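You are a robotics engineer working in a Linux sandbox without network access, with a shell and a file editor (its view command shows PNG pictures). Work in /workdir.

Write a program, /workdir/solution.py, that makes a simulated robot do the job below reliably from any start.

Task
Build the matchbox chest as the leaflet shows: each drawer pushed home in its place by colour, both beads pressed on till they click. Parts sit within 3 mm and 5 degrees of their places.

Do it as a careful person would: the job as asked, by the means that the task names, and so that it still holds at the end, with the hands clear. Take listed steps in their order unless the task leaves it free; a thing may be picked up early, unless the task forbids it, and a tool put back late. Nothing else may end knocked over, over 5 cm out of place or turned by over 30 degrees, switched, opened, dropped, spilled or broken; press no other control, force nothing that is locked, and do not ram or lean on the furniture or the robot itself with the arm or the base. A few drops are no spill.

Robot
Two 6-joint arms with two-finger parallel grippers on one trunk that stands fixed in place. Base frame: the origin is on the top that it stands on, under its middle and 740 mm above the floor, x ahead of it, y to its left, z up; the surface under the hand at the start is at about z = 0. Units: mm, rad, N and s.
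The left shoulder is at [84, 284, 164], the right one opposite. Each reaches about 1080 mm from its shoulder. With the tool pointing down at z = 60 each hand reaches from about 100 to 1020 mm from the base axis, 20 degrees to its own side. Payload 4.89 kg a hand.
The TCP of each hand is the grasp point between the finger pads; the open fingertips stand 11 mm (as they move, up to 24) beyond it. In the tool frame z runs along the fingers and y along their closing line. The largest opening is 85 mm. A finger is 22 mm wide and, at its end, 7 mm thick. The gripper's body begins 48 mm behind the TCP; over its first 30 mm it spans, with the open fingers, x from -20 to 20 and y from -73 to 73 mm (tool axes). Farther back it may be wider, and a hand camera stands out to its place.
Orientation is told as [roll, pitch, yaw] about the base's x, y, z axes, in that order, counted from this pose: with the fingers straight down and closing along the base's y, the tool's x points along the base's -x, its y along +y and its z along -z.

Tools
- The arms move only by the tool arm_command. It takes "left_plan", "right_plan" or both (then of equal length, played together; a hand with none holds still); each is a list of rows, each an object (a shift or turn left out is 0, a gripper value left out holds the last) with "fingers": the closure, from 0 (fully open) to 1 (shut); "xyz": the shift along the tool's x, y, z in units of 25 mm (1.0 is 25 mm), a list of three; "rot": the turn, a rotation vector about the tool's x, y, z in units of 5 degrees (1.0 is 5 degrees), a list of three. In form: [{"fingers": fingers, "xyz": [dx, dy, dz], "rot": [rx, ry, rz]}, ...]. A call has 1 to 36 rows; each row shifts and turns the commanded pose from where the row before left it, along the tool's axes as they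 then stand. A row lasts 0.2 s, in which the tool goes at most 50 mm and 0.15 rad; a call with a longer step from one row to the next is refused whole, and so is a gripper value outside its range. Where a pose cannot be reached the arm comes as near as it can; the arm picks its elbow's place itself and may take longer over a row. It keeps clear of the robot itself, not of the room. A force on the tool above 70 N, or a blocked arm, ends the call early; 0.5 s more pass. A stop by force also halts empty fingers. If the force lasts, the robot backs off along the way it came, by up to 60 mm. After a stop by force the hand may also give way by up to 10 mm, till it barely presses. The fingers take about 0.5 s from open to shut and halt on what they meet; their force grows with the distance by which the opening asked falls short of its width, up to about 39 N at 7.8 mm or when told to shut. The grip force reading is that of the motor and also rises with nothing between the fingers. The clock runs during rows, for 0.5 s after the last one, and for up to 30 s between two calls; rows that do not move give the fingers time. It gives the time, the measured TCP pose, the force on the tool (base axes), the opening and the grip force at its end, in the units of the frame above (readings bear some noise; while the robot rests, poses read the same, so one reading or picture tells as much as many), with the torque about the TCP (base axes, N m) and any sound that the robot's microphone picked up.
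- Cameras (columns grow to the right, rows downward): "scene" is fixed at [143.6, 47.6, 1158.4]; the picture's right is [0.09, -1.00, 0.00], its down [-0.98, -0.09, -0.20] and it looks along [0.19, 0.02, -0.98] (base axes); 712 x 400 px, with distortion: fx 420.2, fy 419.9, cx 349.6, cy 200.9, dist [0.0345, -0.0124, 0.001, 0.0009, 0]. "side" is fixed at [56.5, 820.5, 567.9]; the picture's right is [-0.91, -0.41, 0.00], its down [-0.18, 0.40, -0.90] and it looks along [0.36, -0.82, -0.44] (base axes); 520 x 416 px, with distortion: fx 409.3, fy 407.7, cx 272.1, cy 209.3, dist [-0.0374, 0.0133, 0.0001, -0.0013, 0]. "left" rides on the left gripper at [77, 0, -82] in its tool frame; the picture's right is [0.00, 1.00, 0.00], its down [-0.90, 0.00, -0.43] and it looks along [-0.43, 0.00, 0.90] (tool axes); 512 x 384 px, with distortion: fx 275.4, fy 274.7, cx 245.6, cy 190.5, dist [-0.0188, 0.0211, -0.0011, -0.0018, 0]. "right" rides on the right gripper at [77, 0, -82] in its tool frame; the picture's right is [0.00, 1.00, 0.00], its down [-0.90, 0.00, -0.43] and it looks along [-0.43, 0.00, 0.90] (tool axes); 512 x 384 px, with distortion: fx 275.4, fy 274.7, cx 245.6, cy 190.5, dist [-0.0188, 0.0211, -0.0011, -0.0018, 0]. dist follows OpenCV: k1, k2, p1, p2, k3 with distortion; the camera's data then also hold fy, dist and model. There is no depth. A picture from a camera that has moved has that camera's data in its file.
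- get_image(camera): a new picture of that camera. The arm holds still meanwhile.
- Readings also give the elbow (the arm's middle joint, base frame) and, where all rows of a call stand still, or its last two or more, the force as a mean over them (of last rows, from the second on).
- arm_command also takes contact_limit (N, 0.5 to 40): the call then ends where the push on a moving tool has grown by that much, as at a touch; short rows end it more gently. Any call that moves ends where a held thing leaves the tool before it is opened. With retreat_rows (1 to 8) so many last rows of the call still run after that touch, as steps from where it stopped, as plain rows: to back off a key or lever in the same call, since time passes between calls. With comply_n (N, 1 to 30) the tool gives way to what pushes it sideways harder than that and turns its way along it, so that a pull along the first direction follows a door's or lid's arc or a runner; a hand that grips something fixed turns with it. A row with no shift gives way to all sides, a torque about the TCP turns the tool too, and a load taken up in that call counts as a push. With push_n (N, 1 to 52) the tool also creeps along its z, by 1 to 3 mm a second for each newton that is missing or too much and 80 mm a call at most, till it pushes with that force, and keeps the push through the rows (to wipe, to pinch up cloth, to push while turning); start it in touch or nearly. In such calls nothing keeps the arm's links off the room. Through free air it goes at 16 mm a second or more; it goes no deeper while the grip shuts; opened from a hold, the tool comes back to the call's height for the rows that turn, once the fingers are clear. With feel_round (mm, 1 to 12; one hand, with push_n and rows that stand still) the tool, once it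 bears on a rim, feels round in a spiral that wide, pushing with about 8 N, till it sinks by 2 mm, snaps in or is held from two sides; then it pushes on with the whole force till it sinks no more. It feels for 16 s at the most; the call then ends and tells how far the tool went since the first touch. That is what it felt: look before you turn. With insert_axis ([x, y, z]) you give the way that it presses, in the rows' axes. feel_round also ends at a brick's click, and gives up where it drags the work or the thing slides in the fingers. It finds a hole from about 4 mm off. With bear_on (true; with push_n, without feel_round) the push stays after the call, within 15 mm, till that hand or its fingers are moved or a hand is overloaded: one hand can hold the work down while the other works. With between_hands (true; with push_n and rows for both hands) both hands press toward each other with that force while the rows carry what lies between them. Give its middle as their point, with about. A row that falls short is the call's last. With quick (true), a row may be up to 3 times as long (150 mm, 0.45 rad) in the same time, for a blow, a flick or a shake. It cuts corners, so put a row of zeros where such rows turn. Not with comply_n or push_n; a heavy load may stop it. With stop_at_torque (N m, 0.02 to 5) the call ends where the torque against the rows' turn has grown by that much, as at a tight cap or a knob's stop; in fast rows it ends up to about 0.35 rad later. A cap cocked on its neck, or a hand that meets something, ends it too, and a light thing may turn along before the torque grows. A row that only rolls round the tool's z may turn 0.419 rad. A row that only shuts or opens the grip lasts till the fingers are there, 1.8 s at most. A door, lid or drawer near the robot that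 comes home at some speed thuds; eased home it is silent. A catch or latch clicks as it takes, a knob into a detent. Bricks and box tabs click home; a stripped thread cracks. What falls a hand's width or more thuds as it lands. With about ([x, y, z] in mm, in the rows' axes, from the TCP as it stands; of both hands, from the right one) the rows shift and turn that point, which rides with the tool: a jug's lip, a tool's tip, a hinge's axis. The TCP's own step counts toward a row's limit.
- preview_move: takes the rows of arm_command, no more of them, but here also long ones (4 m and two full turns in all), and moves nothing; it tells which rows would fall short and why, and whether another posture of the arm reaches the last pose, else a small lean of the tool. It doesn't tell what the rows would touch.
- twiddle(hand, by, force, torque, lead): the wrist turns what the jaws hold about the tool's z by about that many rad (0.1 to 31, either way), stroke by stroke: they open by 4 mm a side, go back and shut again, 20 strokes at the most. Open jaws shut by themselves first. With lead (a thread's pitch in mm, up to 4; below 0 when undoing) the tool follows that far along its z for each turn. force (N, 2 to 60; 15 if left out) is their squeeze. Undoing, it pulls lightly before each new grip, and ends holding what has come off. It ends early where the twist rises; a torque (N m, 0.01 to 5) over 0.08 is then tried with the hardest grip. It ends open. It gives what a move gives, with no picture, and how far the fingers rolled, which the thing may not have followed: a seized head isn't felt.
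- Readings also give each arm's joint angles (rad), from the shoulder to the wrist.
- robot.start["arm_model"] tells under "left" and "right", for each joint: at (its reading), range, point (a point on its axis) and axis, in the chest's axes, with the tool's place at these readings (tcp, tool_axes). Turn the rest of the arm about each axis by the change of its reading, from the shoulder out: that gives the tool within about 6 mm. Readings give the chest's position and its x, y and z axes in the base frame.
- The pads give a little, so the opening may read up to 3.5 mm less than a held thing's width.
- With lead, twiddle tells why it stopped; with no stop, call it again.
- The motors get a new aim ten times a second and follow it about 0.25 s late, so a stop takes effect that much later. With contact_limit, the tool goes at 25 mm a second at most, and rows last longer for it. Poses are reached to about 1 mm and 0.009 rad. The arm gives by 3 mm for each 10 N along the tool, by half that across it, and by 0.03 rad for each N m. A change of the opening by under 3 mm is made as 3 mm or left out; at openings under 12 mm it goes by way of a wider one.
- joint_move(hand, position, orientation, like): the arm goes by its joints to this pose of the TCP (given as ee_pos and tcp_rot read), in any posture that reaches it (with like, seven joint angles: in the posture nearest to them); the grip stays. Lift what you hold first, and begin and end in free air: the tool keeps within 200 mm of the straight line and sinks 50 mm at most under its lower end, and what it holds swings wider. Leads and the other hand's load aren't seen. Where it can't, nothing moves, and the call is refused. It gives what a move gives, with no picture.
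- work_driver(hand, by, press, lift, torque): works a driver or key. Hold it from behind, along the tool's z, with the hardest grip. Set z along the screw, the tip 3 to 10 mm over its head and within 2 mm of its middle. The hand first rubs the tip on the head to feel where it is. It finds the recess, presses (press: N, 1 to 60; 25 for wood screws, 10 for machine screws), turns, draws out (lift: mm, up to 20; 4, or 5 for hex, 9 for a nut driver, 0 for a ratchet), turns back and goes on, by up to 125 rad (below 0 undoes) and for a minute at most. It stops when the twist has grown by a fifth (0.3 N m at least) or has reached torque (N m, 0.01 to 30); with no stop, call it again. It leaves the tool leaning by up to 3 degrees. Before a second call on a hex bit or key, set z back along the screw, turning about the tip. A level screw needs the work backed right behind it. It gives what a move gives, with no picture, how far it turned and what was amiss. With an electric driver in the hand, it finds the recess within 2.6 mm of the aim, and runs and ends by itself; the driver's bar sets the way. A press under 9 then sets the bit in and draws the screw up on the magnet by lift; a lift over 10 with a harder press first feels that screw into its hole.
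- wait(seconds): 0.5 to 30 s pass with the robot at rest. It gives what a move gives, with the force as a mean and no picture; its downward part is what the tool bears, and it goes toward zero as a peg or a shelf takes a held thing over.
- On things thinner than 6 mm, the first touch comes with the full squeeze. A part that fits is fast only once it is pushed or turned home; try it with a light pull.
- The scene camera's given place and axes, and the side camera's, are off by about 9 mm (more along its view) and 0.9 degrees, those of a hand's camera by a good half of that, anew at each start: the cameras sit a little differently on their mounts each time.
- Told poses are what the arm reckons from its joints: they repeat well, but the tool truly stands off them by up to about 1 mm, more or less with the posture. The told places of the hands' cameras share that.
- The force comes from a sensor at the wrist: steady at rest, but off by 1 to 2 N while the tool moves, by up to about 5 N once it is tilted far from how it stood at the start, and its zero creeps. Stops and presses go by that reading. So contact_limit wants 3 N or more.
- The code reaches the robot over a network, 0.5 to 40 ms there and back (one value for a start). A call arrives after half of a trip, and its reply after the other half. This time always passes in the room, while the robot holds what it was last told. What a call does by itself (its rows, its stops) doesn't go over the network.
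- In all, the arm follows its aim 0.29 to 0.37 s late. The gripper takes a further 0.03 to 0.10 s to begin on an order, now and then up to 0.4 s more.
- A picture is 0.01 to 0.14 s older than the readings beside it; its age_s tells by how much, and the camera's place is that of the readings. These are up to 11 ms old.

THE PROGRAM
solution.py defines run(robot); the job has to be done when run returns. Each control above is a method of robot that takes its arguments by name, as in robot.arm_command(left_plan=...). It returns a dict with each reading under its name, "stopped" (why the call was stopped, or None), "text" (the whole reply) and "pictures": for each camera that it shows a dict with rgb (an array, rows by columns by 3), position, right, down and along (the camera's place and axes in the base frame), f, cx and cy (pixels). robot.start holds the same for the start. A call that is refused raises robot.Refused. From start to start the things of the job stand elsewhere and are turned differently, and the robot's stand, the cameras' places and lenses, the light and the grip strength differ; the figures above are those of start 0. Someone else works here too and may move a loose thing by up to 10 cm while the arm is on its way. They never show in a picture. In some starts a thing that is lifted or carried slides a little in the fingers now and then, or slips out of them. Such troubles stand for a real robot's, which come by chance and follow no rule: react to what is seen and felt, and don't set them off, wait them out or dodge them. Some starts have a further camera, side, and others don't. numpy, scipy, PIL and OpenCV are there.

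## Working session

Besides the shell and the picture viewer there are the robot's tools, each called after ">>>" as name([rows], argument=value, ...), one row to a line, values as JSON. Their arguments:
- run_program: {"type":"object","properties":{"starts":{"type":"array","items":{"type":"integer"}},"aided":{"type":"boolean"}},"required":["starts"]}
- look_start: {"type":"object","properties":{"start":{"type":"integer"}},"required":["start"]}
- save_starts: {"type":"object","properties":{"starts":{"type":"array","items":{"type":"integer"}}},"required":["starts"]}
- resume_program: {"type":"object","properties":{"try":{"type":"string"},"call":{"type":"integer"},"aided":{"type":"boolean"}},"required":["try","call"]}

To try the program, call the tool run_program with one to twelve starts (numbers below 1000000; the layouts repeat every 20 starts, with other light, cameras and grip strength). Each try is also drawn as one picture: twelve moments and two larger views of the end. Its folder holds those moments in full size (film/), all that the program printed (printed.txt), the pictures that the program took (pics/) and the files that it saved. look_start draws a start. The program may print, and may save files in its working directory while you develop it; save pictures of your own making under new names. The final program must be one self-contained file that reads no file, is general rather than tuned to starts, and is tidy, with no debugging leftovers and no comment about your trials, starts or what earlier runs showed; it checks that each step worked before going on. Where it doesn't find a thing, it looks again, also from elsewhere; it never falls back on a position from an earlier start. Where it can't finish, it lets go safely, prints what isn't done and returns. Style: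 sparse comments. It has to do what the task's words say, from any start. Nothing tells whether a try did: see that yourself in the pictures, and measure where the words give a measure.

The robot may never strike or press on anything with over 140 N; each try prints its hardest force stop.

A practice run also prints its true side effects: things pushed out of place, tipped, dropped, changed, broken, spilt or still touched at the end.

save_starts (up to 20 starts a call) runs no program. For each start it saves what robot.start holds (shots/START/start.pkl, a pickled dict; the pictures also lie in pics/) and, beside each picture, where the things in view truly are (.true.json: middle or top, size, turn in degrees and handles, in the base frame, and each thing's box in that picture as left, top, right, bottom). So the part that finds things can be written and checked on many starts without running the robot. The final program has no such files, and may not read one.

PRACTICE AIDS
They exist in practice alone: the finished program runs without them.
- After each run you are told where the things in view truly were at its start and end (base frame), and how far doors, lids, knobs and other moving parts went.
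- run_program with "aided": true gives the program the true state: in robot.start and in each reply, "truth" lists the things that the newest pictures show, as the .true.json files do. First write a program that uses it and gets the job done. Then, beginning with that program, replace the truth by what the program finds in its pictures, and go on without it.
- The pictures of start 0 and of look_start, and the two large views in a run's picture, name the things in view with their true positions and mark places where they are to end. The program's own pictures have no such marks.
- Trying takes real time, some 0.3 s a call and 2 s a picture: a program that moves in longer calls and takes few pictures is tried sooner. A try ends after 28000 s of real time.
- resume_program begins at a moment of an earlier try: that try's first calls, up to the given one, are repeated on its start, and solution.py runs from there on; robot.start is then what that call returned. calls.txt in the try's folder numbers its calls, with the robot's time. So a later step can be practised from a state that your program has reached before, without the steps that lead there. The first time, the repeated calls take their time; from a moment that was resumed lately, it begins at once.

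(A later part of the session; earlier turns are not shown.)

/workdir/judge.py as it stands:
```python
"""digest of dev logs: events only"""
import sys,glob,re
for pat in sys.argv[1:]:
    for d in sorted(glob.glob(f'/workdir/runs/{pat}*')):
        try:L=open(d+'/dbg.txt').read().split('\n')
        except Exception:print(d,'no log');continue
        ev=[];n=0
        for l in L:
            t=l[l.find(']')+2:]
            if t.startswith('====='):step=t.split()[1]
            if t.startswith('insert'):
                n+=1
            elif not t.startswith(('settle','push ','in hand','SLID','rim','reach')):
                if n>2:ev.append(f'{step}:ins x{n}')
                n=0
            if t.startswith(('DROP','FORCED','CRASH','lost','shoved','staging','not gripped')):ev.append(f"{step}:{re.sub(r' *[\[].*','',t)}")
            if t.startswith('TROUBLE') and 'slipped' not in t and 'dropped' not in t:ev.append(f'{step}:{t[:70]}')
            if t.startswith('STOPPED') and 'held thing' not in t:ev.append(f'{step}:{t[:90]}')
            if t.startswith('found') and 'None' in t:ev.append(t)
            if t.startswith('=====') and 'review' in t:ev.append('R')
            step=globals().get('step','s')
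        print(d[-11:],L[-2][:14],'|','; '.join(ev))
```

View /workdir/v/m.png

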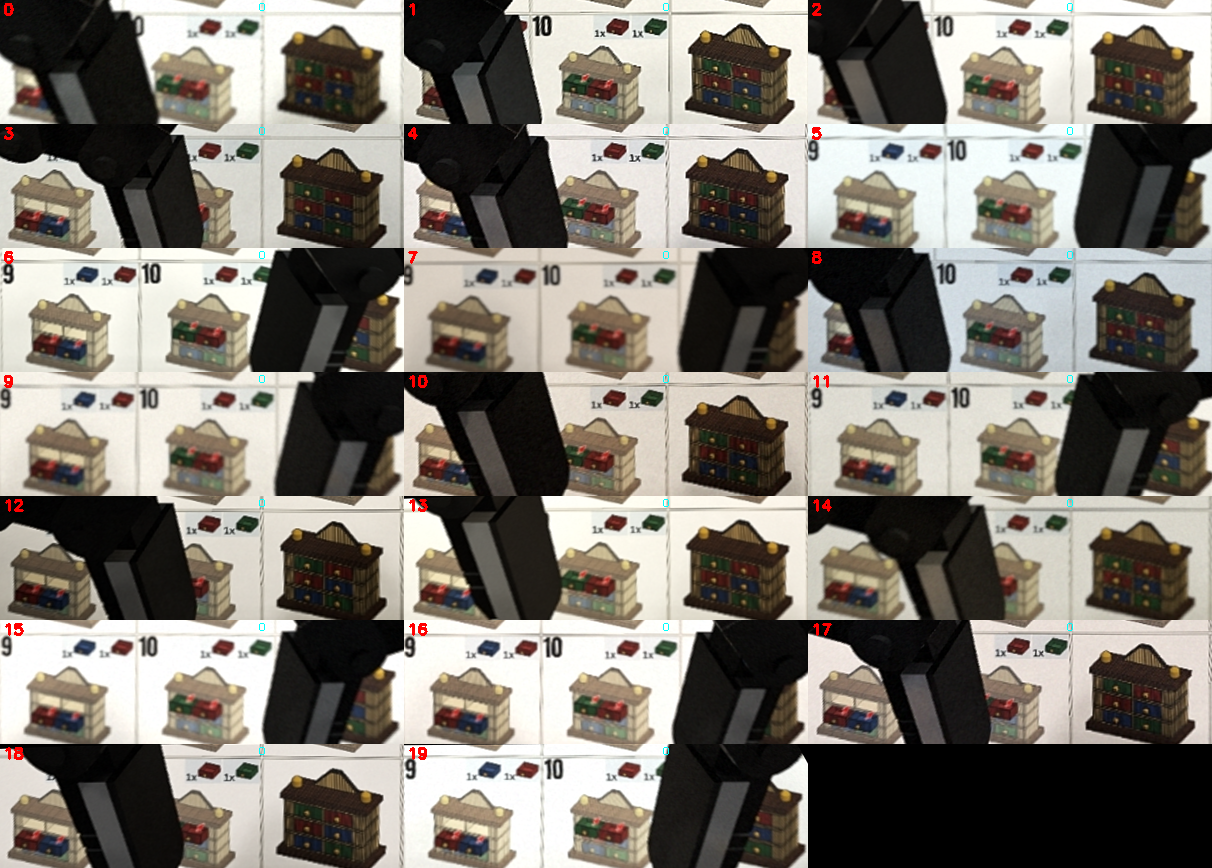

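>>> run_program(starts=[38,40,42,43,44,45,46,47,48,49,50,51])

```text
start 38: the program ran to its end; ended at 1262 s after 1026 calls; force stops 0; side effects: none; picture: runs/024_start38/film.png
truly, at the start (base frame, mm): chest storey middle [474.0, 75.0, 26.0], turned -90.0 degrees; matchbox drawer middle [481.0, -233.0, 22.0], turned 135.0 degrees; matchbox drawer middle [421.0, -385.0, 22.0], turned 80.0 degrees; chest storey middle [376.0, 75.0, 26.0], turned -90.0 degrees; matchbox drawer middle [446.0, -484.0, 22.0], turned -161.0 degrees; matchbox drawer middle [313.0, -253.0, 22.0], turned 134.0 degrees; chest storey middle [162.0, 20.0, 20.0], turned -33.0 degrees; matchbox drawer middle [314.0, -362.0, 22.0], turned -90.0 degrees; matchbox drawer middle [280.0, -463.0, 22.0], turned -156.0 degrees; chest top middle [397.0, 231.0, 17.0], turned -90.0 degrees; crest middle [284.0, 225.0, 33.0], turned -90.0 degrees; corner bead middle [203.0, -84.0, 8.0], turned 62.0 degrees; corner bead middle [165.0, -141.0, 8.0], turned -21.0 degrees; chest kit leaflet middle [646.0, -9.0, 133.0], turned -91.0 degrees; chest plinth middle [389.0, -120.0, 68.0], turned -90.0 degrees; chest kit board middle [374.0, -120.0, 11.0], turned -90.0 degrees
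truly, at the end (base frame, mm): chest storey middle [390.0, -120.0, 65.0], turned -90.0 degrees; matchbox drawer middle [384.0, -95.0, 37.0], turned -90.0 degrees; matchbox drawer middle [384.0, -145.0, 37.0], turned -90.0 degrees; chest storey middle [390.0, -120.0, 38.0], turned -90.0 degrees; matchbox drawer middle [384.0, -95.0, 64.0], turned -90.0 degrees; matchbox drawer middle [384.0, -146.0, 64.0], turned -90.0 degrees; chest storey middle [390.0, -120.0, 92.0], turned -90.0 degrees; matchbox drawer middle [384.0, -95.0, 91.0], turned -90.0 degrees; matchbox drawer middle [384.0, -145.0, 91.0], turned -90.0 degrees; chest top middle [390.0, -120.0, 110.0], turned -90.0 degrees; crest middle [408.0, -120.0, 126.0], turned -90.0 degrees; corner bead middle [389.0, -177.0, 122.0], turned 66.0 degrees; corner bead middle [389.0, -62.0, 122.0], turned -52.0 degrees; beech block middle [284.0, -695.0, 14.0], turned -90.0 degrees; stain bottle middle [164.0, -682.0, 39.0], turned -90.0 degrees; wax brush middle [169.0, -762.0, 45.0], turned -90.0 degrees
blue drawer of storey 2: the blue drawer slipped out of the fingers
The chest is built.

start 40: the program ran to its end; ended at 1147 s after 903 calls; force stops 0; side effects: none; picture: runs/024_start40/film.png
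truly, at the start (base frame, mm): chest storey middle [483.0, 49.0, 26.0], turned 107.0 degrees; matchbox drawer middle [464.0, -279.0, 22.0], turned -56.0 degrees; matchbox drawer middle [439.0, -362.0, 22.0], turned -90.0 degrees; chest storey middle [376.0, 75.0, 26.0], turned -90.0 degrees; matchbox drawer middle [390.0, -463.0, 22.0], turned -170.0 degrees; matchbox drawer middle [326.0, -284.0, 22.0], turned -147.0 degrees; chest storey middle [240.0, 102.0, 26.0], turned -75.0 degrees; matchbox drawer middle [314.0, -362.0, 22.0], turned -90.0 degrees; matchbox drawer middle [286.0, -448.0, 22.0], turned 144.0 degrees; chest top middle [462.0, 228.0, 17.0], turned -23.0 degrees; crest middle [284.0, 225.0, 33.0], turned -90.0 degrees; corner bead middle [254.0, -15.0, 20.0], turned -165.0 degrees; corner bead middle [195.0, -88.0, 8.0], turned -40.0 degrees; chest kit leaflet middle [642.0, -137.0, 133.0], turned -91.0 degrees; chest plinth middle [389.0, -120.0, 68.0], turned -90.0 degrees; windmill kit board middle [584.0, -120.0, 729.0], turned -90.0 degrees
truly, at the end (base frame, mm): chest storey middle [390.0, -121.0, 92.0], turned -90.0 degrees; matchbox drawer middle [383.0, -95.0, 37.0], turned -90.0 degrees; matchbox drawer middle [384.0, -96.0, 91.0], turned -90.0 degrees; chest storey middle [390.0, -120.0, 65.0], turned -90.0 degrees; matchbox drawer middle [384.0, -96.0, 64.0], turned -90.0 degrees; matchbox drawer middle [384.0, -145.0, 64.0], turned -90.0 degrees; chest storey middle [390.0, -120.0, 38.0], turned -90.0 degrees; matchbox drawer middle [384.0, -145.0, 37.0], turned -90.0 degrees; matchbox drawer middle [384.0, -146.0, 91.0], turned -90.0 degrees; chest top middle [390.0, -121.0, 110.0], turned -90.0 degrees; crest middle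 [408.0, -121.0, 126.0], turned -90.0 degrees; corner bead middle [389.0, -178.0, 122.0], turned -163.0 degrees; corner bead middle [389.0, -63.0, 122.0], turned -70.0 degrees; beech block middle [284.0, -695.0, 14.0], turned -90.0 degrees; stain bottle middle [164.0, -682.0, 39.0], turned -90.0 degrees; wax brush middle [169.0, -762.0, 45.0], turned -90.0 degrees
The chest is built.

start 42: the program ran to its end; ended at 1180 s after 936 calls; force stops 0; side effects: none; picture: runs/024_start42/film.png
truly, at the start (base frame, mm): chest storey middle [474.0, 75.0, 26.0], turned -90.0 degrees; matchbox drawer middle [487.0, -244.0, 22.0], turned -173.0 degrees; matchbox drawer middle [442.0, -420.0, 22.0], turned 142.0 degrees; chest storey middle [354.0, 87.0, 26.0], turned -32.0 degrees; matchbox drawer middle [456.0, -509.0, 22.0], turned 88.0 degrees; matchbox drawer middle [325.0, -255.0, 22.0], turned -101.0 degrees; chest storey middle [177.0, 92.0, 21.0], turned 0.0 degrees; matchbox drawer middle [292.0, -337.0, 22.0], turned 139.0 degrees; matchbox drawer middle [253.0, -457.0, 22.0], turned -89.0 degrees; chest top middle [482.0, 292.0, 17.0], turned -164.0 degrees; crest middle [284.0, 225.0, 33.0], turned -90.0 degrees; corner bead middle [189.0, -72.0, 8.0], turned -11.0 degrees; corner bead middle [203.0, -190.0, 8.0], turned 89.0 degrees; chest kit leaflet middle [642.0, -93.0, 133.0], turned -90.0 degrees; chest plinth middle [389.0, -120.0, 68.0], turned -90.0 degrees; windmill kit board middle [584.0, -120.0, 729.0], turned -90.0 degrees
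truly, at the end (base frame, mm): chest storey middle [390.0, -120.0, 92.0], turned -90.0 degrees; matchbox drawer middle [384.0, -145.0, 64.0], turned -90.0 degrees; matchbox drawer middle [384.0, -94.0, 91.0], turned -90.0 degrees; chest storey middle [390.0, -120.0, 65.0], turned -90.0 degrees; matchbox drawer middle [384.0, -95.0, 64.0], turned -90.0 degrees; matchbox drawer middle [384.0, -95.0, 37.0], turned -90.0 degrees; chest storey middle [390.0, -120.0, 38.0], turned -90.0 degrees; matchbox drawer middle [384.0, -145.0, 37.0], turned -90.0 degrees; matchbox drawer middle [384.0, -145.0, 91.0], turned -90.0 degrees; chest top middle [390.0, -120.0, 110.0], turned -90.0 degrees; crest middle [408.0, -119.0, 126.0], turned -90.0 degrees; corner bead middle [389.0, -177.0, 122.0], turned -70.0 degrees; corner bead middle [389.0, -62.0, 122.0], turned 89.0 degrees; beech block middle [284.0, -695.0, 14.0], turned -90.0 degrees; stain bottle middle [164.0, -682.0, 39.0], turned -90.0 degrees; wax brush middle [169.0, -762.0, 45.0], turned -90.0 degrees
The chest is built.

start 43: the program ran to its end; ended at 1344 s after 912 calls; force stops 0; side effects: none; picture: runs/024_start43/film.png
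truly, at the start (base frame, mm): chest storey middle [474.0, 75.0, 26.0], turned -90.0 degrees; matchbox drawer middle [422.0, -270.0, 22.0], turned -113.0 degrees; matchbox drawer middle [467.0, -378.0, 22.0], turned -172.0 degrees; chest storey middle [351.0, 59.0, 26.0], turned 163.0 degrees; matchbox drawer middle [376.0, -529.0, 22.0], turned 149.0 degrees; matchbox drawer middle [288.0, -234.0, 22.0], turned 14.0 degrees; chest storey middle [190.0, 107.0, 22.0], turned -152.0 degrees; matchbox drawer middle [314.0, -362.0, 22.0], turned -90.0 degrees; matchbox drawer middle [293.0, -490.0, 22.0], turned 2.0 degrees; chest top middle [421.0, 283.0, 17.0], turned 65.0 degrees; crest middle [284.0, 225.0, 33.0], turned -90.0 degrees; corner bead middle [187.0, -93.0, 8.0], turned 94.0 degrees; corner bead middle [244.0, -174.0, 20.0], turned -4.0 degrees; chest kit leaflet middle [639.0, -120.0, 133.0], turned -90.0 degrees; chest plinth middle [389.0, -120.0, 68.0], turned -90.0 degrees; chest kit board middle [374.0, -120.0, 11.0], turned -90.0 degrees
truly, at the end (base frame, mm): chest storey middle [390.0, -119.0, 92.0], turned -90.0 degrees; matchbox drawer middle [384.0, -144.0, 64.0], turned -90.0 degrees; matchbox drawer middle [384.0, -94.0, 91.0], turned -90.0 degrees; chest storey middle [390.0, -119.0, 65.0], turned -90.0 degrees; matchbox drawer middle [384.0, -144.0, 91.0], turned -90.0 degrees; matchbox drawer middle [384.0, -94.0, 37.0], turned -90.0 degrees; chest storey middle [390.0, -119.0, 38.0], turned -90.0 degrees; matchbox drawer middle [384.0, -144.0, 37.0], turned -90.0 degrees; matchbox drawer middle [384.0, -94.0, 64.0], turned -89.0 degrees; chest top middle [390.0, -119.0, 110.0], turned -90.0 degrees; crest middle [408.0, -119.0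, 126.0], turned -90.0 degrees; corner bead middle [389.0, -62.0, 122.0], turned -136.0 degrees; corner bead middle [532.0, -326.0, 8.0], turned -5.0 degrees; beech block middle [284.0, -695.0, 14.0], turned -90.0 degrees; stain bottle middle [164.0, -682.0, 39.0], turned -90.0 degrees; wax brush middle [169.0, -762.0, 45.0], turned -90.0 degrees
left bead: the bead slipped out of the fingers
right bead: the bead is out of reach
right bead: the bead is out of reach
Not done: right bead.

start 44: the program ran to its end; ended at 1134 s after 935 calls; force stops 0; side effects: none; picture: runs/024_start44/film.png
truly, at the start (base frame, mm): chest storey middle [474.0, 75.0, 26.0], turned -90.0 degrees; matchbox drawer middle [421.0, -258.0, 22.0], turned 47.0 degrees; matchbox drawer middle [452.0, -370.0, 22.0], turned -136.0 degrees; chest storey middle [376.0, 75.0, 26.0], turned -90.0 degrees; matchbox drawer middle [437.0, -530.0, 22.0], turned -88.0 degrees; matchbox drawer middle [290.0, -291.0, 22.0], turned -109.0 degrees; chest storey middle [292.0, 20.0, 26.0], turned 80.0 degrees; matchbox drawer middle [314.0, -362.0, 22.0], turned -90.0 degrees; matchbox drawer middle [279.0, -462.0, 22.0], turned -76.0 degrees; chest top middle [495.0, 284.0, 17.0], turned -115.0 degrees; crest middle [284.0, 225.0, 33.0], turned -90.0 degrees; corner bead middle [164.0, -92.0, 8.0], turned -34.0 degrees; corner bead middle [176.0, -192.0, 8.0], turned 113.0 degrees; chest kit leaflet middle [646.0, -136.0, 133.0], turned -88.0 degrees; chest plinth middle [389.0, -120.0, 68.0], turned -90.0 degrees; chest kit board middle [374.0, -120.0, 11.0], turned -90.0 degrees
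truly, at the end (base frame, mm): chest storey middle [390.0, -120.0, 92.0], turned -90.0 degrees; matchbox drawer middle [384.0, -146.0, 64.0], turned -90.0 degrees; matchbox drawer middle [384.0, -146.0, 37.0], turned -90.0 degrees; chest storey middle [390.0, -120.0, 65.0], turned -90.0 degrees; matchbox drawer middle [384.0, -96.0, 64.0], turned -90.0 degrees; matchbox drawer middle [384.0, -96.0, 37.0], turned -90.0 degrees; chest storey middle [390.0, -120.0, 38.0], turned -90.0 degrees; matchbox drawer middle [384.0, -96.0, 91.0], turned -90.0 degrees; matchbox drawer middle [384.0, -145.0, 91.0], turned -90.0 degrees; chest top middle [390.0, -120.0, 110.0], turned -90.0 degrees; crest middle [408.0, -120.0, 126.0], turned -90.0 degrees; corner bead middle [389.0, -178.0, 122.0], turned -95.0 degrees; corner bead middle [389.0, -63.0, 122.0], turned 81.0 degrees; beech block middle [284.0, -695.0, 14.0], turned -90.0 degrees; stain bottle middle [164.0, -682.0, 39.0], turned -90.0 degrees; wax brush middle [169.0, -762.0, 45.0], turned -90.0 degrees
The chest is built.

start 45: the program ran to its end; ended at 1031 s after 804 calls; force stops 0; side effects: none; picture: runs/024_start45/film.png
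truly, at the start (base frame, mm): chest storey middle [424.0, 175.0, 26.0], turned -90.0 degrees; matchbox drawer middle [434.0, -160.0, 22.0], turned 3.0 degrees; matchbox drawer middle [418.0, -263.0, 22.0], turned -30.0 degrees; chest storey middle [326.0, 175.0, 26.0], turned -90.0 degrees; matchbox drawer middle [371.0, -353.0, 22.0], turned 28.0 degrees; matchbox drawer middle [285.0, -159.0, 22.0], turned 60.0 degrees; chest storey middle [121.0, 89.0, 20.0], turned 16.0 degrees; matchbox drawer middle [281.0, -267.0, 22.0], turned 137.0 degrees; matchbox drawer middle [254.0, -428.0, 22.0], turned 131.0 degrees; chest top middle [352.0, 412.0, 15.0], turned 71.0 degrees; crest middle [234.0, 325.0, 33.0], turned -90.0 degrees; corner bead middle [179.0, -34.0, 20.0], turned -166.0 degrees; corner bead middle [205.0, -129.0, 20.0], turned 118.0 degrees; chest kit leaflet middle [594.0, -18.0, 133.0], turned -91.0 degrees; chest plinth middle [339.0, -20.0, 68.0], turned -90.0 degrees; windmill kit board middle [534.0, -20.0, 729.0], turned -90.0 degrees
truly, at the end (base frame, mm): chest storey middle [340.0, -20.0, 65.0], turned -90.0 degrees; matchbox drawer middle [334.0, -45.0, 64.0], turned -90.0 degrees; matchbox drawer middle [334.0, 6.0, 91.0], turned -90.0 degrees; chest storey middle [340.0, -20.0, 38.0], turned -90.0 degrees; matchbox drawer middle [334.0, -44.0, 91.0], turned -90.0 degrees; matchbox drawer middle [334.0, 6.0, 37.0], turned -90.0 degrees; chest storey middle [340.0, -19.0, 92.0], turned -90.0 degrees; matchbox drawer middle [334.0, -45.0, 37.0], turned -90.0 degrees; matchbox drawer middle [334.0, 5.0, 64.0], turned -90.0 degrees; chest top middle [340.0, -19.0, 110.0], turned -90.0 degrees; crest middle [358.0, -19.0, 126.0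], turned -90.0 degrees; corner bead middle [339.0, -77.0, 122.0], turned 133.0 degrees; corner bead middle [339.0, 38.0, 122.0], turned 87.0 degrees; beech block middle [234.0, -595.0, 14.0], turned -90.0 degrees; stain bottle middle [114.0, -582.0, 39.0], turned -90.0 degrees; wax brush middle [119.0, -662.0, 45.0], turned -90.0 degrees
The chest is built.

start 46: the program ran to its end; ended at 1266 s after 1008 calls; force stops 0; side effects: none; picture: runs/024_start46/film.png
truly, at the start (base frame, mm): chest storey middle [424.0, 75.0, 26.0], turned -90.0 degrees; matchbox drawer middle [428.0, -226.0, 22.0], turned 108.0 degrees; matchbox drawer middle [341.0, -379.0, 22.0], turned -159.0 degrees; chest storey middle [326.0, 75.0, 26.0], turned -90.0 degrees; matchbox drawer middle [389.0, -454.0, 22.0], turned -90.0 degrees; matchbox drawer middle [257.0, -188.0, 22.0], turned -180.0 degrees; chest storey middle [114.0, 122.0, 20.0], turned 153.0 degrees; matchbox drawer middle [237.0, -289.0, 22.0], turned -38.0 degrees; matchbox drawer middle [228.0, -489.0, 22.0], turned -123.0 degrees; chest top middle [433.0, 295.0, 17.0], turned 163.0 degrees; crest middle [234.0, 225.0, 33.0], turned -90.0 degrees; corner bead middle [209.0, -26.0, 20.0], turned 71.0 degrees; corner bead middle [179.0, -109.0, 20.0], turned -170.0 degrees; chest kit leaflet middle [598.0, -137.0, 133.0], turned -89.0 degrees; chest plinth middle [339.0, -120.0, 68.0], turned -90.0 degrees; chest kit board middle [324.0, -120.0, 11.0], turned -90.0 degrees
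truly, at the end (base frame, mm): chest storey middle [340.0, -120.0, 65.0], turned -90.0 degrees; matchbox drawer middle [334.0, -95.0, 37.0], turned -90.0 degrees; matchbox drawer middle [334.0, -145.0, 37.0], turned -90.0 degrees; chest storey middle [340.0, -119.0, 38.0], turned -90.0 degrees; matchbox drawer middle [333.0, -94.0, 64.0], turned -90.0 degrees; matchbox drawer middle [333.0, -144.0, 64.0], turned -90.0 degrees; chest storey middle [340.0, -120.0, 92.0], turned -90.0 degrees; matchbox drawer middle [334.0, -94.0, 91.0], turned -90.0 degrees; matchbox drawer middle [334.0, -144.0, 91.0], turned -90.0 degrees; chest top middle [340.0, -120.0, 110.0], turned -90.0 degrees; crest middle [358.0, -119.0, 126.0], turned -90.0 degrees; corner bead middle [339.0, -62.0, 122.0], turned 71.0 degrees; corner bead middle [339.0, -177.0, 122.0], turned 130.0 degrees; beech block middle [234.0, -695.0, 14.0], turned -90.0 degrees; match carton middle [629.0, -720.0, 25.0], turned -85.0 degrees
The chest is built.

start 47: the program ran to its end; ended at 1127 s after 851 calls; force stops 0; side effects: none; picture: runs/024_start47/film.png
truly, at the start (base frame, mm): chest storey middle [474.0, 125.0, 26.0], turned -90.0 degrees; matchbox drawer middle [447.0, -238.0, 22.0], turned -96.0 degrees; matchbox drawer middle [439.0, -312.0, 22.0], turned -90.0 degrees; chest storey middle [386.0, 114.0, 26.0], turned 77.0 degrees; matchbox drawer middle [464.0, -423.0, 22.0], turned 88.0 degrees; matchbox drawer middle [314.0, -220.0, 22.0], turned -90.0 degrees; chest storey middle [218.0, 127.0, 25.0], turned -163.0 degrees; matchbox drawer middle [302.0, -312.0, 22.0], turned -149.0 degrees; matchbox drawer middle [301.0, -465.0, 22.0], turned -4.0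 degrees; chest top middle [484.0, 308.0, 17.0], turned 124.0 degrees; crest middle [284.0, 275.0, 33.0], turned -90.0 degrees; corner bead middle [186.0, -139.0, 8.0], turned 90.0 degrees; corner bead middle [239.0, -197.0, 20.0], turned -44.0 degrees; chest kit leaflet middle [637.0, -58.0, 133.0], turned -90.0 degrees; chest plinth middle [389.0, -70.0, 68.0], turned -90.0 degrees; chest kit board middle [374.0, -70.0, 11.0], turned -90.0 degrees
truly, at the end (base frame, mm): chest storey middle [390.0, -69.0, 65.0], turned -90.0 degrees; matchbox drawer middle [384.0, -94.0, 64.0], turned -90.0 degrees; matchbox drawer middle [384.0, -44.0, 91.0], turned -90.0 degrees; chest storey middle [390.0, -69.0, 92.0], turned -90.0 degrees; matchbox drawer middle [384.0, -94.0, 91.0], turned -90.0 degrees; matchbox drawer middle [384.0, -44.0, 37.0], turned -90.0 degrees; chest storey middle [390.0, -70.0, 38.0], turned -90.0 degrees; matchbox drawer middle [384.0, -95.0, 37.0], turned -90.0 degrees; matchbox drawer middle [384.0, -44.0, 64.0], turned -90.0 degrees; chest top middle [390.0, -69.0, 110.0], turned -90.0 degrees; crest middle [408.0, -69.0, 126.0], turned -90.0 degrees; corner bead middle [389.0, -127.0, 122.0], turned -160.0 degrees; corner bead middle [389.0, -12.0, 122.0], turned -71.0 degrees; beech block middle [284.0, -645.0, 14.0], turned -90.0 degrees; stain bottle middle [164.0, -632.0, 39.0], turned -90.0 degrees; wax brush middle [169.0, -712.0, 45.0], turned -90.0 degrees
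The chest is built.

start 48: the program ran to its end; ended at 1204 s after 927 calls; force stops 0; side effects: none; picture: runs/024_start48/film.png
truly, at the start (base frame, mm): chest storey middle [474.0, 125.0, 26.0], turned -90.0 degrees; matchbox drawer middle [403.0, -229.0, 22.0], turned -94.0 degrees; matchbox drawer middle [439.0, -312.0, 22.0], turned -90.0 degrees; chest storey middle [360.0, 127.0, 26.0], turned -171.0 degrees; matchbox drawer middle [375.0, -444.0, 22.0], turned -2.0 degrees; matchbox drawer middle [314.0, -220.0, 22.0], turned -90.0 degrees; chest storey middle [217.0, 140.0, 24.0], turned 108.0 degrees; matchbox drawer middle [314.0, -312.0, 22.0], turned -90.0 degrees; matchbox drawer middle [292.0, -411.0, 22.0], turned 50.0 degrees; chest top middle [388.0, 262.0, 17.0], turned 24.0 degrees; crest middle [284.0, 275.0, 33.0], turned -90.0 degrees; corner bead middle [164.0, 19.0, 8.0], turned 158.0 degrees; corner bead middle [198.0, -149.0, 8.0], turned 33.0 degrees; chest kit leaflet middle [641.0, -54.0, 133.0], turned -89.0 degrees; chest plinth middle [389.0, -70.0, 68.0], turned -90.0 degrees; chest kit board middle [374.0, -70.0, 11.0], turned -90.0 degrees
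truly, at the end (base frame, mm): chest storey middle [390.0, -70.0, 92.0], turned -90.0 degrees; matchbox drawer middle [384.0, -95.0, 64.0], turned -90.0 degrees; matchbox drawer middle [383.0, -45.0, 91.0], turned -90.0 degrees; chest storey middle [390.0, -70.0, 65.0], turned -90.0 degrees; matchbox drawer middle [384.0, -45.0, 64.0], turned -90.0 degrees; matchbox drawer middle [384.0, -46.0, 37.0], turned -90.0 degrees; chest storey middle [390.0, -71.0, 38.0], turned -90.0 degrees; matchbox drawer middle [384.0, -96.0, 37.0], turned -90.0 degrees; matchbox drawer middle [384.0, -95.0, 91.0], turned -90.0 degrees; chest top middle [390.0, -70.0, 110.0], turned -90.0 degrees; crest middle [408.0, -70.0, 126.0], turned -90.0 degrees; corner bead middle [389.0, -128.0, 122.0], turned 109.0 degrees; corner bead middle [389.0, -13.0, 122.0], turned 3.0 degrees; beech block middle [284.0, -645.0, 14.0], turned -90.0 degrees; stain bottle middle [164.0, -632.0, 39.0], turned -90.0 degrees; wax brush middle [169.0, -712.0, 45.0], turned -90.0 degrees
red drawer of storey 2: the red drawer is not in its seat
The chest is built.

start 49: the program ran to its end; ended at 1139 s after 929 calls; force stops 0; side effects: none; picture: runs/024_start49/film.png
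truly, at the start (base frame, mm): chest storey middle [474.0, 75.0, 26.0], turned -90.0 degrees; matchbox drawer middle [487.0, -274.0, 22.0], turned 169.0 degrees; matchbox drawer middle [451.0, -397.0, 22.0], turned -72.0 degrees; chest storey middle [376.0, 75.0, 26.0], turned -90.0 degrees; matchbox drawer middle [435.0, -520.0, 22.0], turned -54.0 degrees; matchbox drawer middle [280.0, -237.0, 22.0], turned -27.0 degrees; chest storey middle [174.0, 66.0, 20.0], turned -5.0 degrees; matchbox drawer middle [319.0, -414.0, 22.0], turned -143.0 degrees; matchbox drawer middle [319.0, -506.0, 22.0], turned -106.0 degrees; chest top middle [361.0, 259.0, 17.0], turned 99.0 degrees; crest middle [284.0, 225.0, 33.0], turned -90.0 degrees; corner bead middle [239.0, -148.0, 20.0], turned 78.0 degrees; corner bead middle [214.0, -217.0, 8.0], turned -128.0 degrees; chest kit leaflet middle [644.0, -106.0, 133.0], turned -88.0 degrees; chest plinth middle [389.0, -120.0, 68.0], turned -90.0 degrees; chest kit board middle [374.0, -120.0, 11.0], turned -90.0 degrees
truly, at the end (base frame, mm): chest storey middle [390.0, -119.0, 65.0], turned -90.0 degrees; matchbox drawer middle [384.0, -145.0, 64.0], turned -90.0 degrees; matchbox drawer middle [384.0, -94.0, 91.0], turned -90.0 degrees; chest storey middle [390.0, -119.0, 38.0], turned -90.0 degrees; matchbox drawer middle [384.0, -145.0, 91.0], turned -90.0 degrees; matchbox drawer middle [384.0, -94.0, 37.0], turned -90.0 degrees; chest storey middle [390.0, -119.0, 92.0], turned -90.0 degrees; matchbox drawer middle [384.0, -144.0, 37.0], turned -90.0 degrees; matchbox drawer middle [384.0, -94.0, 64.0], turned -90.0 degrees; chest top middle [390.0, -119.0, 110.0], turned -90.0 degrees; crest middle [408.0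, -120.0, 126.0], turned -90.0 degrees; corner bead middle [389.0, -62.0, 122.0], turned 48.0 degrees; corner bead middle [389.0, -177.0, 122.0], turned -40.0 degrees; beech block middle [284.0, -695.0, 14.0], turned -90.0 degrees; stain bottle middle [164.0, -682.0, 39.0], turned -90.0 degrees; wax brush middle [169.0, -762.0, 45.0], turned -90.0 degrees
The chest is built.

start 50: the program ran to its end; ended at 1181 s after 900 calls; force stops 0; side effects: none; picture: runs/024_start50/film.png
truly, at the start (base frame, mm): chest storey middle [474.0, 75.0, 26.0], turned -90.0 degrees; matchbox drawer middle [448.0, -257.0, 22.0], turned -139.0 degrees; matchbox drawer middle [439.0, -362.0, 22.0], turned -90.0 degrees; chest storey middle [376.0, 75.0, 26.0], turned -90.0 degrees; matchbox drawer middle [439.0, -481.0, 22.0], turned 93.0 degrees; matchbox drawer middle [332.0, -289.0, 22.0], turned -132.0 degrees; chest storey middle [203.0, 112.0, 23.0], turned -34.0 degrees; matchbox drawer middle [314.0, -362.0, 22.0], turned -90.0 degrees; matchbox drawer middle [335.0, -553.0, 18.0], turned -1.0 degrees; chest top middle [383.0, 233.0, 17.0], turned -160.0 degrees; crest middle [284.0, 225.0, 33.0], turned -90.0 degrees; corner bead middle [265.0, -99.0, 20.0], turned -102.0 degrees; corner bead middle [209.0, -149.0, 8.0], turned 123.0 degrees; chest kit leaflet middle [645.0, -134.0, 133.0], turned -92.0 degrees; chest plinth middle [389.0, -120.0, 68.0], turned -90.0 degrees; chest kit board middle [374.0, -120.0, 11.0], turned -90.0 degrees
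truly, at the end (base frame, mm): chest storey middle [390.0, -119.0, 92.0], turned -90.0 degrees; matchbox drawer middle [384.0, -145.0, 64.0], turned -90.0 degrees; matchbox drawer middle [384.0, -94.0, 91.0], turned -90.0 degrees; chest storey middle [390.0, -120.0, 65.0], turned -90.0 degrees; matchbox drawer middle [384.0, -95.0, 64.0], turned -90.0 degrees; matchbox drawer middle [384.0, -95.0, 37.0], turned -90.0 degrees; chest storey middle [390.0, -120.0, 38.0], turned -90.0 degrees; matchbox drawer middle [384.0, -145.0, 37.0], turned -90.0 degrees; matchbox drawer middle [384.0, -144.0, 91.0], turned -90.0 degrees; chest top middle [390.0, -119.0, 110.0], turned -90.0 degrees; crest middle [408.0, -119.0, 126.0], turned -90.0 degrees; corner bead middle [389.0, -62.0, 122.0], turned -132.0 degrees; corner bead middle [389.0, -177.0, 122.0], turned 67.0 degrees; beech block middle [284.0, -695.0, 14.0], turned -90.0 degrees; stain bottle middle [164.0, -682.0, 39.0], turned -90.0 degrees; wax brush middle [169.0, -762.0, 45.0], turned -90.0 degrees
The chest is built.

start 51: the program ran to its end; ended at 1202 s after 897 calls; force stops 0; side effects: none; picture: runs/024_start51/film.png
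truly, at the start (base frame, mm): chest storey middle [474.0, 75.0, 26.0], turned -90.0 degrees; matchbox drawer middle [485.0, -242.0, 22.0], turned 0.0 degrees; matchbox drawer middle [428.0, -396.0, 22.0], turned -45.0 degrees; chest storey middle [376.0, 75.0, 26.0], turned -90.0 degrees; matchbox drawer middle [438.0, -490.0, 22.0], turned 96.0 degrees; matchbox drawer middle [315.0, -260.0, 22.0], turned 6.0 degrees; chest storey middle [182.0, -67.0, 21.0], turned 144.0 degrees; matchbox drawer middle [314.0, -362.0, 22.0], turned -90.0 degrees; matchbox drawer middle [314.0, -454.0, 22.0], turned -90.0 degrees; chest top middle [408.0, 260.0, 17.0], turned 93.0 degrees; crest middle [284.0, 225.0, 33.0], turned -90.0 degrees; corner bead middle [296.0, -20.0, 20.0], turned -84.0 degrees; corner bead middle [203.0, -154.0, 8.0], turned 0.0 degrees; chest kit leaflet middle [644.0, -135.0, 133.0], turned -89.0 degrees; chest plinth middle [389.0, -120.0, 68.0], turned -90.0 degrees; chest kit board middle [374.0, -120.0, 11.0], turned -90.0 degrees
truly, at the end (base frame, mm): chest storey middle [390.0, -119.0, 92.0], turned -90.0 degrees; matchbox drawer middle [384.0, -144.0, 64.0], turned -90.0 degrees; matchbox drawer middle [384.0, -94.0, 91.0], turned -90.0 degrees; chest storey middle [390.0, -119.0, 65.0], turned -90.0 degrees; matchbox drawer middle [384.0, -94.0, 64.0], turned -90.0 degrees; matchbox drawer middle [384.0, -94.0, 37.0], turned -90.0 degrees; chest storey middle [390.0, -120.0, 38.0], turned -90.0 degrees; matchbox drawer middle [384.0, -144.0, 37.0], turned -90.0 degrees; matchbox drawer middle [384.0, -144.0, 91.0], turned -90.0 degrees; chest top middle [390.0, -119.0, 110.0], turned -90.0 degrees; crest middle [408.0, -119.0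, 126.0], turned -90.0 degrees; corner bead middle [389.0, -62.0, 122.0], turned -84.0 degrees; corner bead middle [389.0, -177.0, 122.0], turned -1.0 degrees; beech block middle [284.0, -695.0, 14.0], turned -90.0 degrees; stain bottle middle [164.0, -682.0, 39.0], turned -90.0 degrees; wax brush middle [169.0, -762.0, 45.0], turned -90.0 degrees
The chest is built.
```

```bash
cd /workdir; python3 judge.py 024; cut -c1-150 runs/024_start43/dbg.txt | awk '/===== 4 /,/===== 6 /' | grep -v "support\|best\|settle\|chest" | head -40
```

```text
024_start38 [1026 1262s p1 | 8:lost green drawer; 9:staging red drawer right; 10:staging blue drawer right; 10:DROP blue drawer; 11:staging green drawer right; R
024_start40 [903 1147s p16 | 7:lost blue drawer; R
024_start42 [936 1180s p15 | 1:lost storey; 12:staging red drawer right; R
024_start43 [912 1344s p17 | 4:DROP bead; 5:TROUBLE the bead is out of reach; 5:TROUBLE the bead is out of reach; 5:TROUBLE the bead is out of reach; 5:TROUBLE the bead is out of reach; R; review:TROUBLE the bead is out of reach; review:TROUBLE the bead is out of reach; review:TROUBLE the bead is out of reach; review:TROUBLE the bead is out of reach
024_start44 [935 1134s p15 | 9:staging red drawer right; 10:lost blue drawer; R
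024_start45 [804 1032s p14 | R
024_start46 [1008 1266s p1 | 8:staging blue drawer right; 10:lost blue drawer; 11:staging green drawer right; 12:staging red drawer right; R
024_start47 [851 1127s p15 | 1:lost storey; R
024_start48 [927 1204s p16 | 3:ins x4; 9:TROUBLE the red drawer is not in its seat; R
024_start49 [929 1139s p15 | 2:lost storey; 5:staging bead right; R
024_start50 [900 1181s p16 | 3:ins x4; 5:lost bead; 10:staging blue drawer right; R
024_start51 [897 1202s p15 | 9:staging red drawer right; R
[250 329s p61] ===== 4 left bead
[262 347s p64] reach right [ 244. -166.   88.   90.   20.    0.] (row 9: the arm would meet the robot's body; short by 2.0 mm and 0.332
[265 354s p65] bore 0.0
[265 354s p65] examined bead [ 243.8 -174.2   20.6] y-90 t0 0.84 4
[267 354s p65] plan right cost 0.0 30 [30.  0.  0.] [-0. -0.  0.]
[279 366s p69] hover bead [-0.23  0.15 -0.13] [0.3 0. ] 0.9
[282 372s p69] down [ 0.18  0.12 -0.78] [0.6 0.3 0.6]
[284 374s p69] grab bead 16 15.6
[287 378s p69] DROP bead [388.5 -62.1 150.4] y-90 t0 9.2
[287 378s p69] TROUBLE the bead slipped out of the fingers
[298 387s p72] verify bead 0 [0. 0. 0.] 0.0 0.0
[310 404s p76] bore 0.0
[310 404s p76] bore 0.25
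[310 404s p76] found again bead [ 533.4 -329.2    6.2] y-90 t0
[324 438s p80] bore 1.0
[324 438s p80] examined bead [187.2 -93.8   7.8] y-90 t90 0.68 4
[326 438s p80] plan right cost 9.2 30 [ -0. -15.  -0.] [120.  75.   0.]
[335 452s p83] hover bead [ 0.1   0.25 -0.34] [0.43 0.  ] 0.69
[338 457s p83] down [ 0.35  0.5  -0.39] [ 0.4 -0.2  0.3]
[340 459s p83] grab bead 16 15.6
[345 471s p83] rim bead 0.04 [ 0.1 -2.6  4.9]
[349 476s p83] insert bead (0, 0) left 3.0 short 3.5 [0.07 0.3  3.  ] [-0.1 -2.9  3.6]
[355 489s p83] touch 0.9995963722164163 [0.5 0.  1.9]
[356 490s p83] HEARD heard: snap
[356 490s p83] press 25 -0.900403627783561 [-2.  -1.3 25.4]
[367 499s p86] verify bead 0 [ 0.2  -0.16  0.59] 0.4 0.91
[367 499s p86] ===== 5 right bead
[377 519s p89] bore 0.21
[377 519s p89] examined bead [ 531.3 -326.5    9.6] y-90 t0 0.59 3
[381 539s p89] TROUBLE the bead is out of reach
[391 560s p92] bore 0.79
[391 560s p92] examined bead [ 531.6 -326.1    7.9] y-0 t90 0.61 3
[394 574s p92] TROUBLE the bead is out of reach
[405 596s p95] bore 0.5
[405 596s p95] examined bead [ 531.5 -326.     8.3] y-6 t90 0.61 3
[408 611s p95] TROUBLE the bead is out of reach
[418 631s p98] bore 0.9
[418 631s p98] examined bead [ 531.5 -325.9    8.4] y-6 t90 0.63 3
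[421 645s p98] TROUBLE the bead is out of reach
[421 645s p98] ===== 6 crest
```

```bash
cd /workdir && cut -c1-150 runs/024_start48/dbg.txt | awk '/===== 9 /,/===== 10 /' | grep -v "support\|best\|settle\|chest\|reach" | cut -d']' -f2- | head -40
```

```text
 ===== 9 red drawer of storey 2
 examined red drawer [ 374.3 -444.9   22. ] y-2 t1 0.77 2
 plan right cost 0.0 60.4 [88. 19.  0.] [-0. 20.  0.]
 hover red drawer [-0.07  0.14  0.49] [0.52 0.33] 0.69
 down [ 0.25 -0.18  0.05] [ 0.3 -0.7  1.4]
 grab red drawer 46.4 46.0
 in hand nominal red drawer 0.57
 push [ 8. -0.  0.] [-0.3  0.3 -0.8]
 insert red drawer (0, 0) left 21.87 short 22 [-21.87  -0.21   1.  ] [-1.1 -0.1  0.6]
 push [ 9.8 -0.   0. ] [-1.4 -0.1  0.3]
 pushed [-19.95   0.06  -0.5 ] [-1.5  0.2  1. ] True
 verify red drawer 0 [-0.  0.  0.] 0.0 0.0
 TROUBLE the red drawer is not in its seat
 verify red drawer 0 [ 0. -0.  0.] 0.0 0.0
 verify red drawer 21 [-2.082e+01 -2.000e-02  1.900e-01] 0.0 0.41
 found again red drawer [362.8 -45.9  63.4] y-90 t0
 push [8.8 0.  0. ] [-1.1 -0.6 -0.8]
 pushed [-19.83   0.49   0.82] [-1.6  0.1  0.7] True
 verify red drawer 0 [0. 0. 0.] 0.0 0.0
 verify red drawer 28 [-20.25  -0.06   0.03] 0.0 0.32
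 push [8.3 0.  0. ] [-0.2 -0.5 -0.6]
 push [9.9 0.  0. ] [-0.6  0.  -0.7]
 push [7.1 0.  0. ] [-0.6 -0.5 -0.7]
 push [2.2 0.  0. ] [-0.4 -0.5 -1. ]
 push [1.1 0.  0. ] [-0.8 -0.3 -0.8]
 push [1. 0. 0.] [-3.4 -0.9 -0.2]
 pushed [ 0.38  0.03 -0.4 ] [-3.7 -0.5  0.9] True
 verify red drawer 0 [-0.13 -0.04  0.04] 0.0 0.5
 ===== 10 blue drawer of storey 2
```

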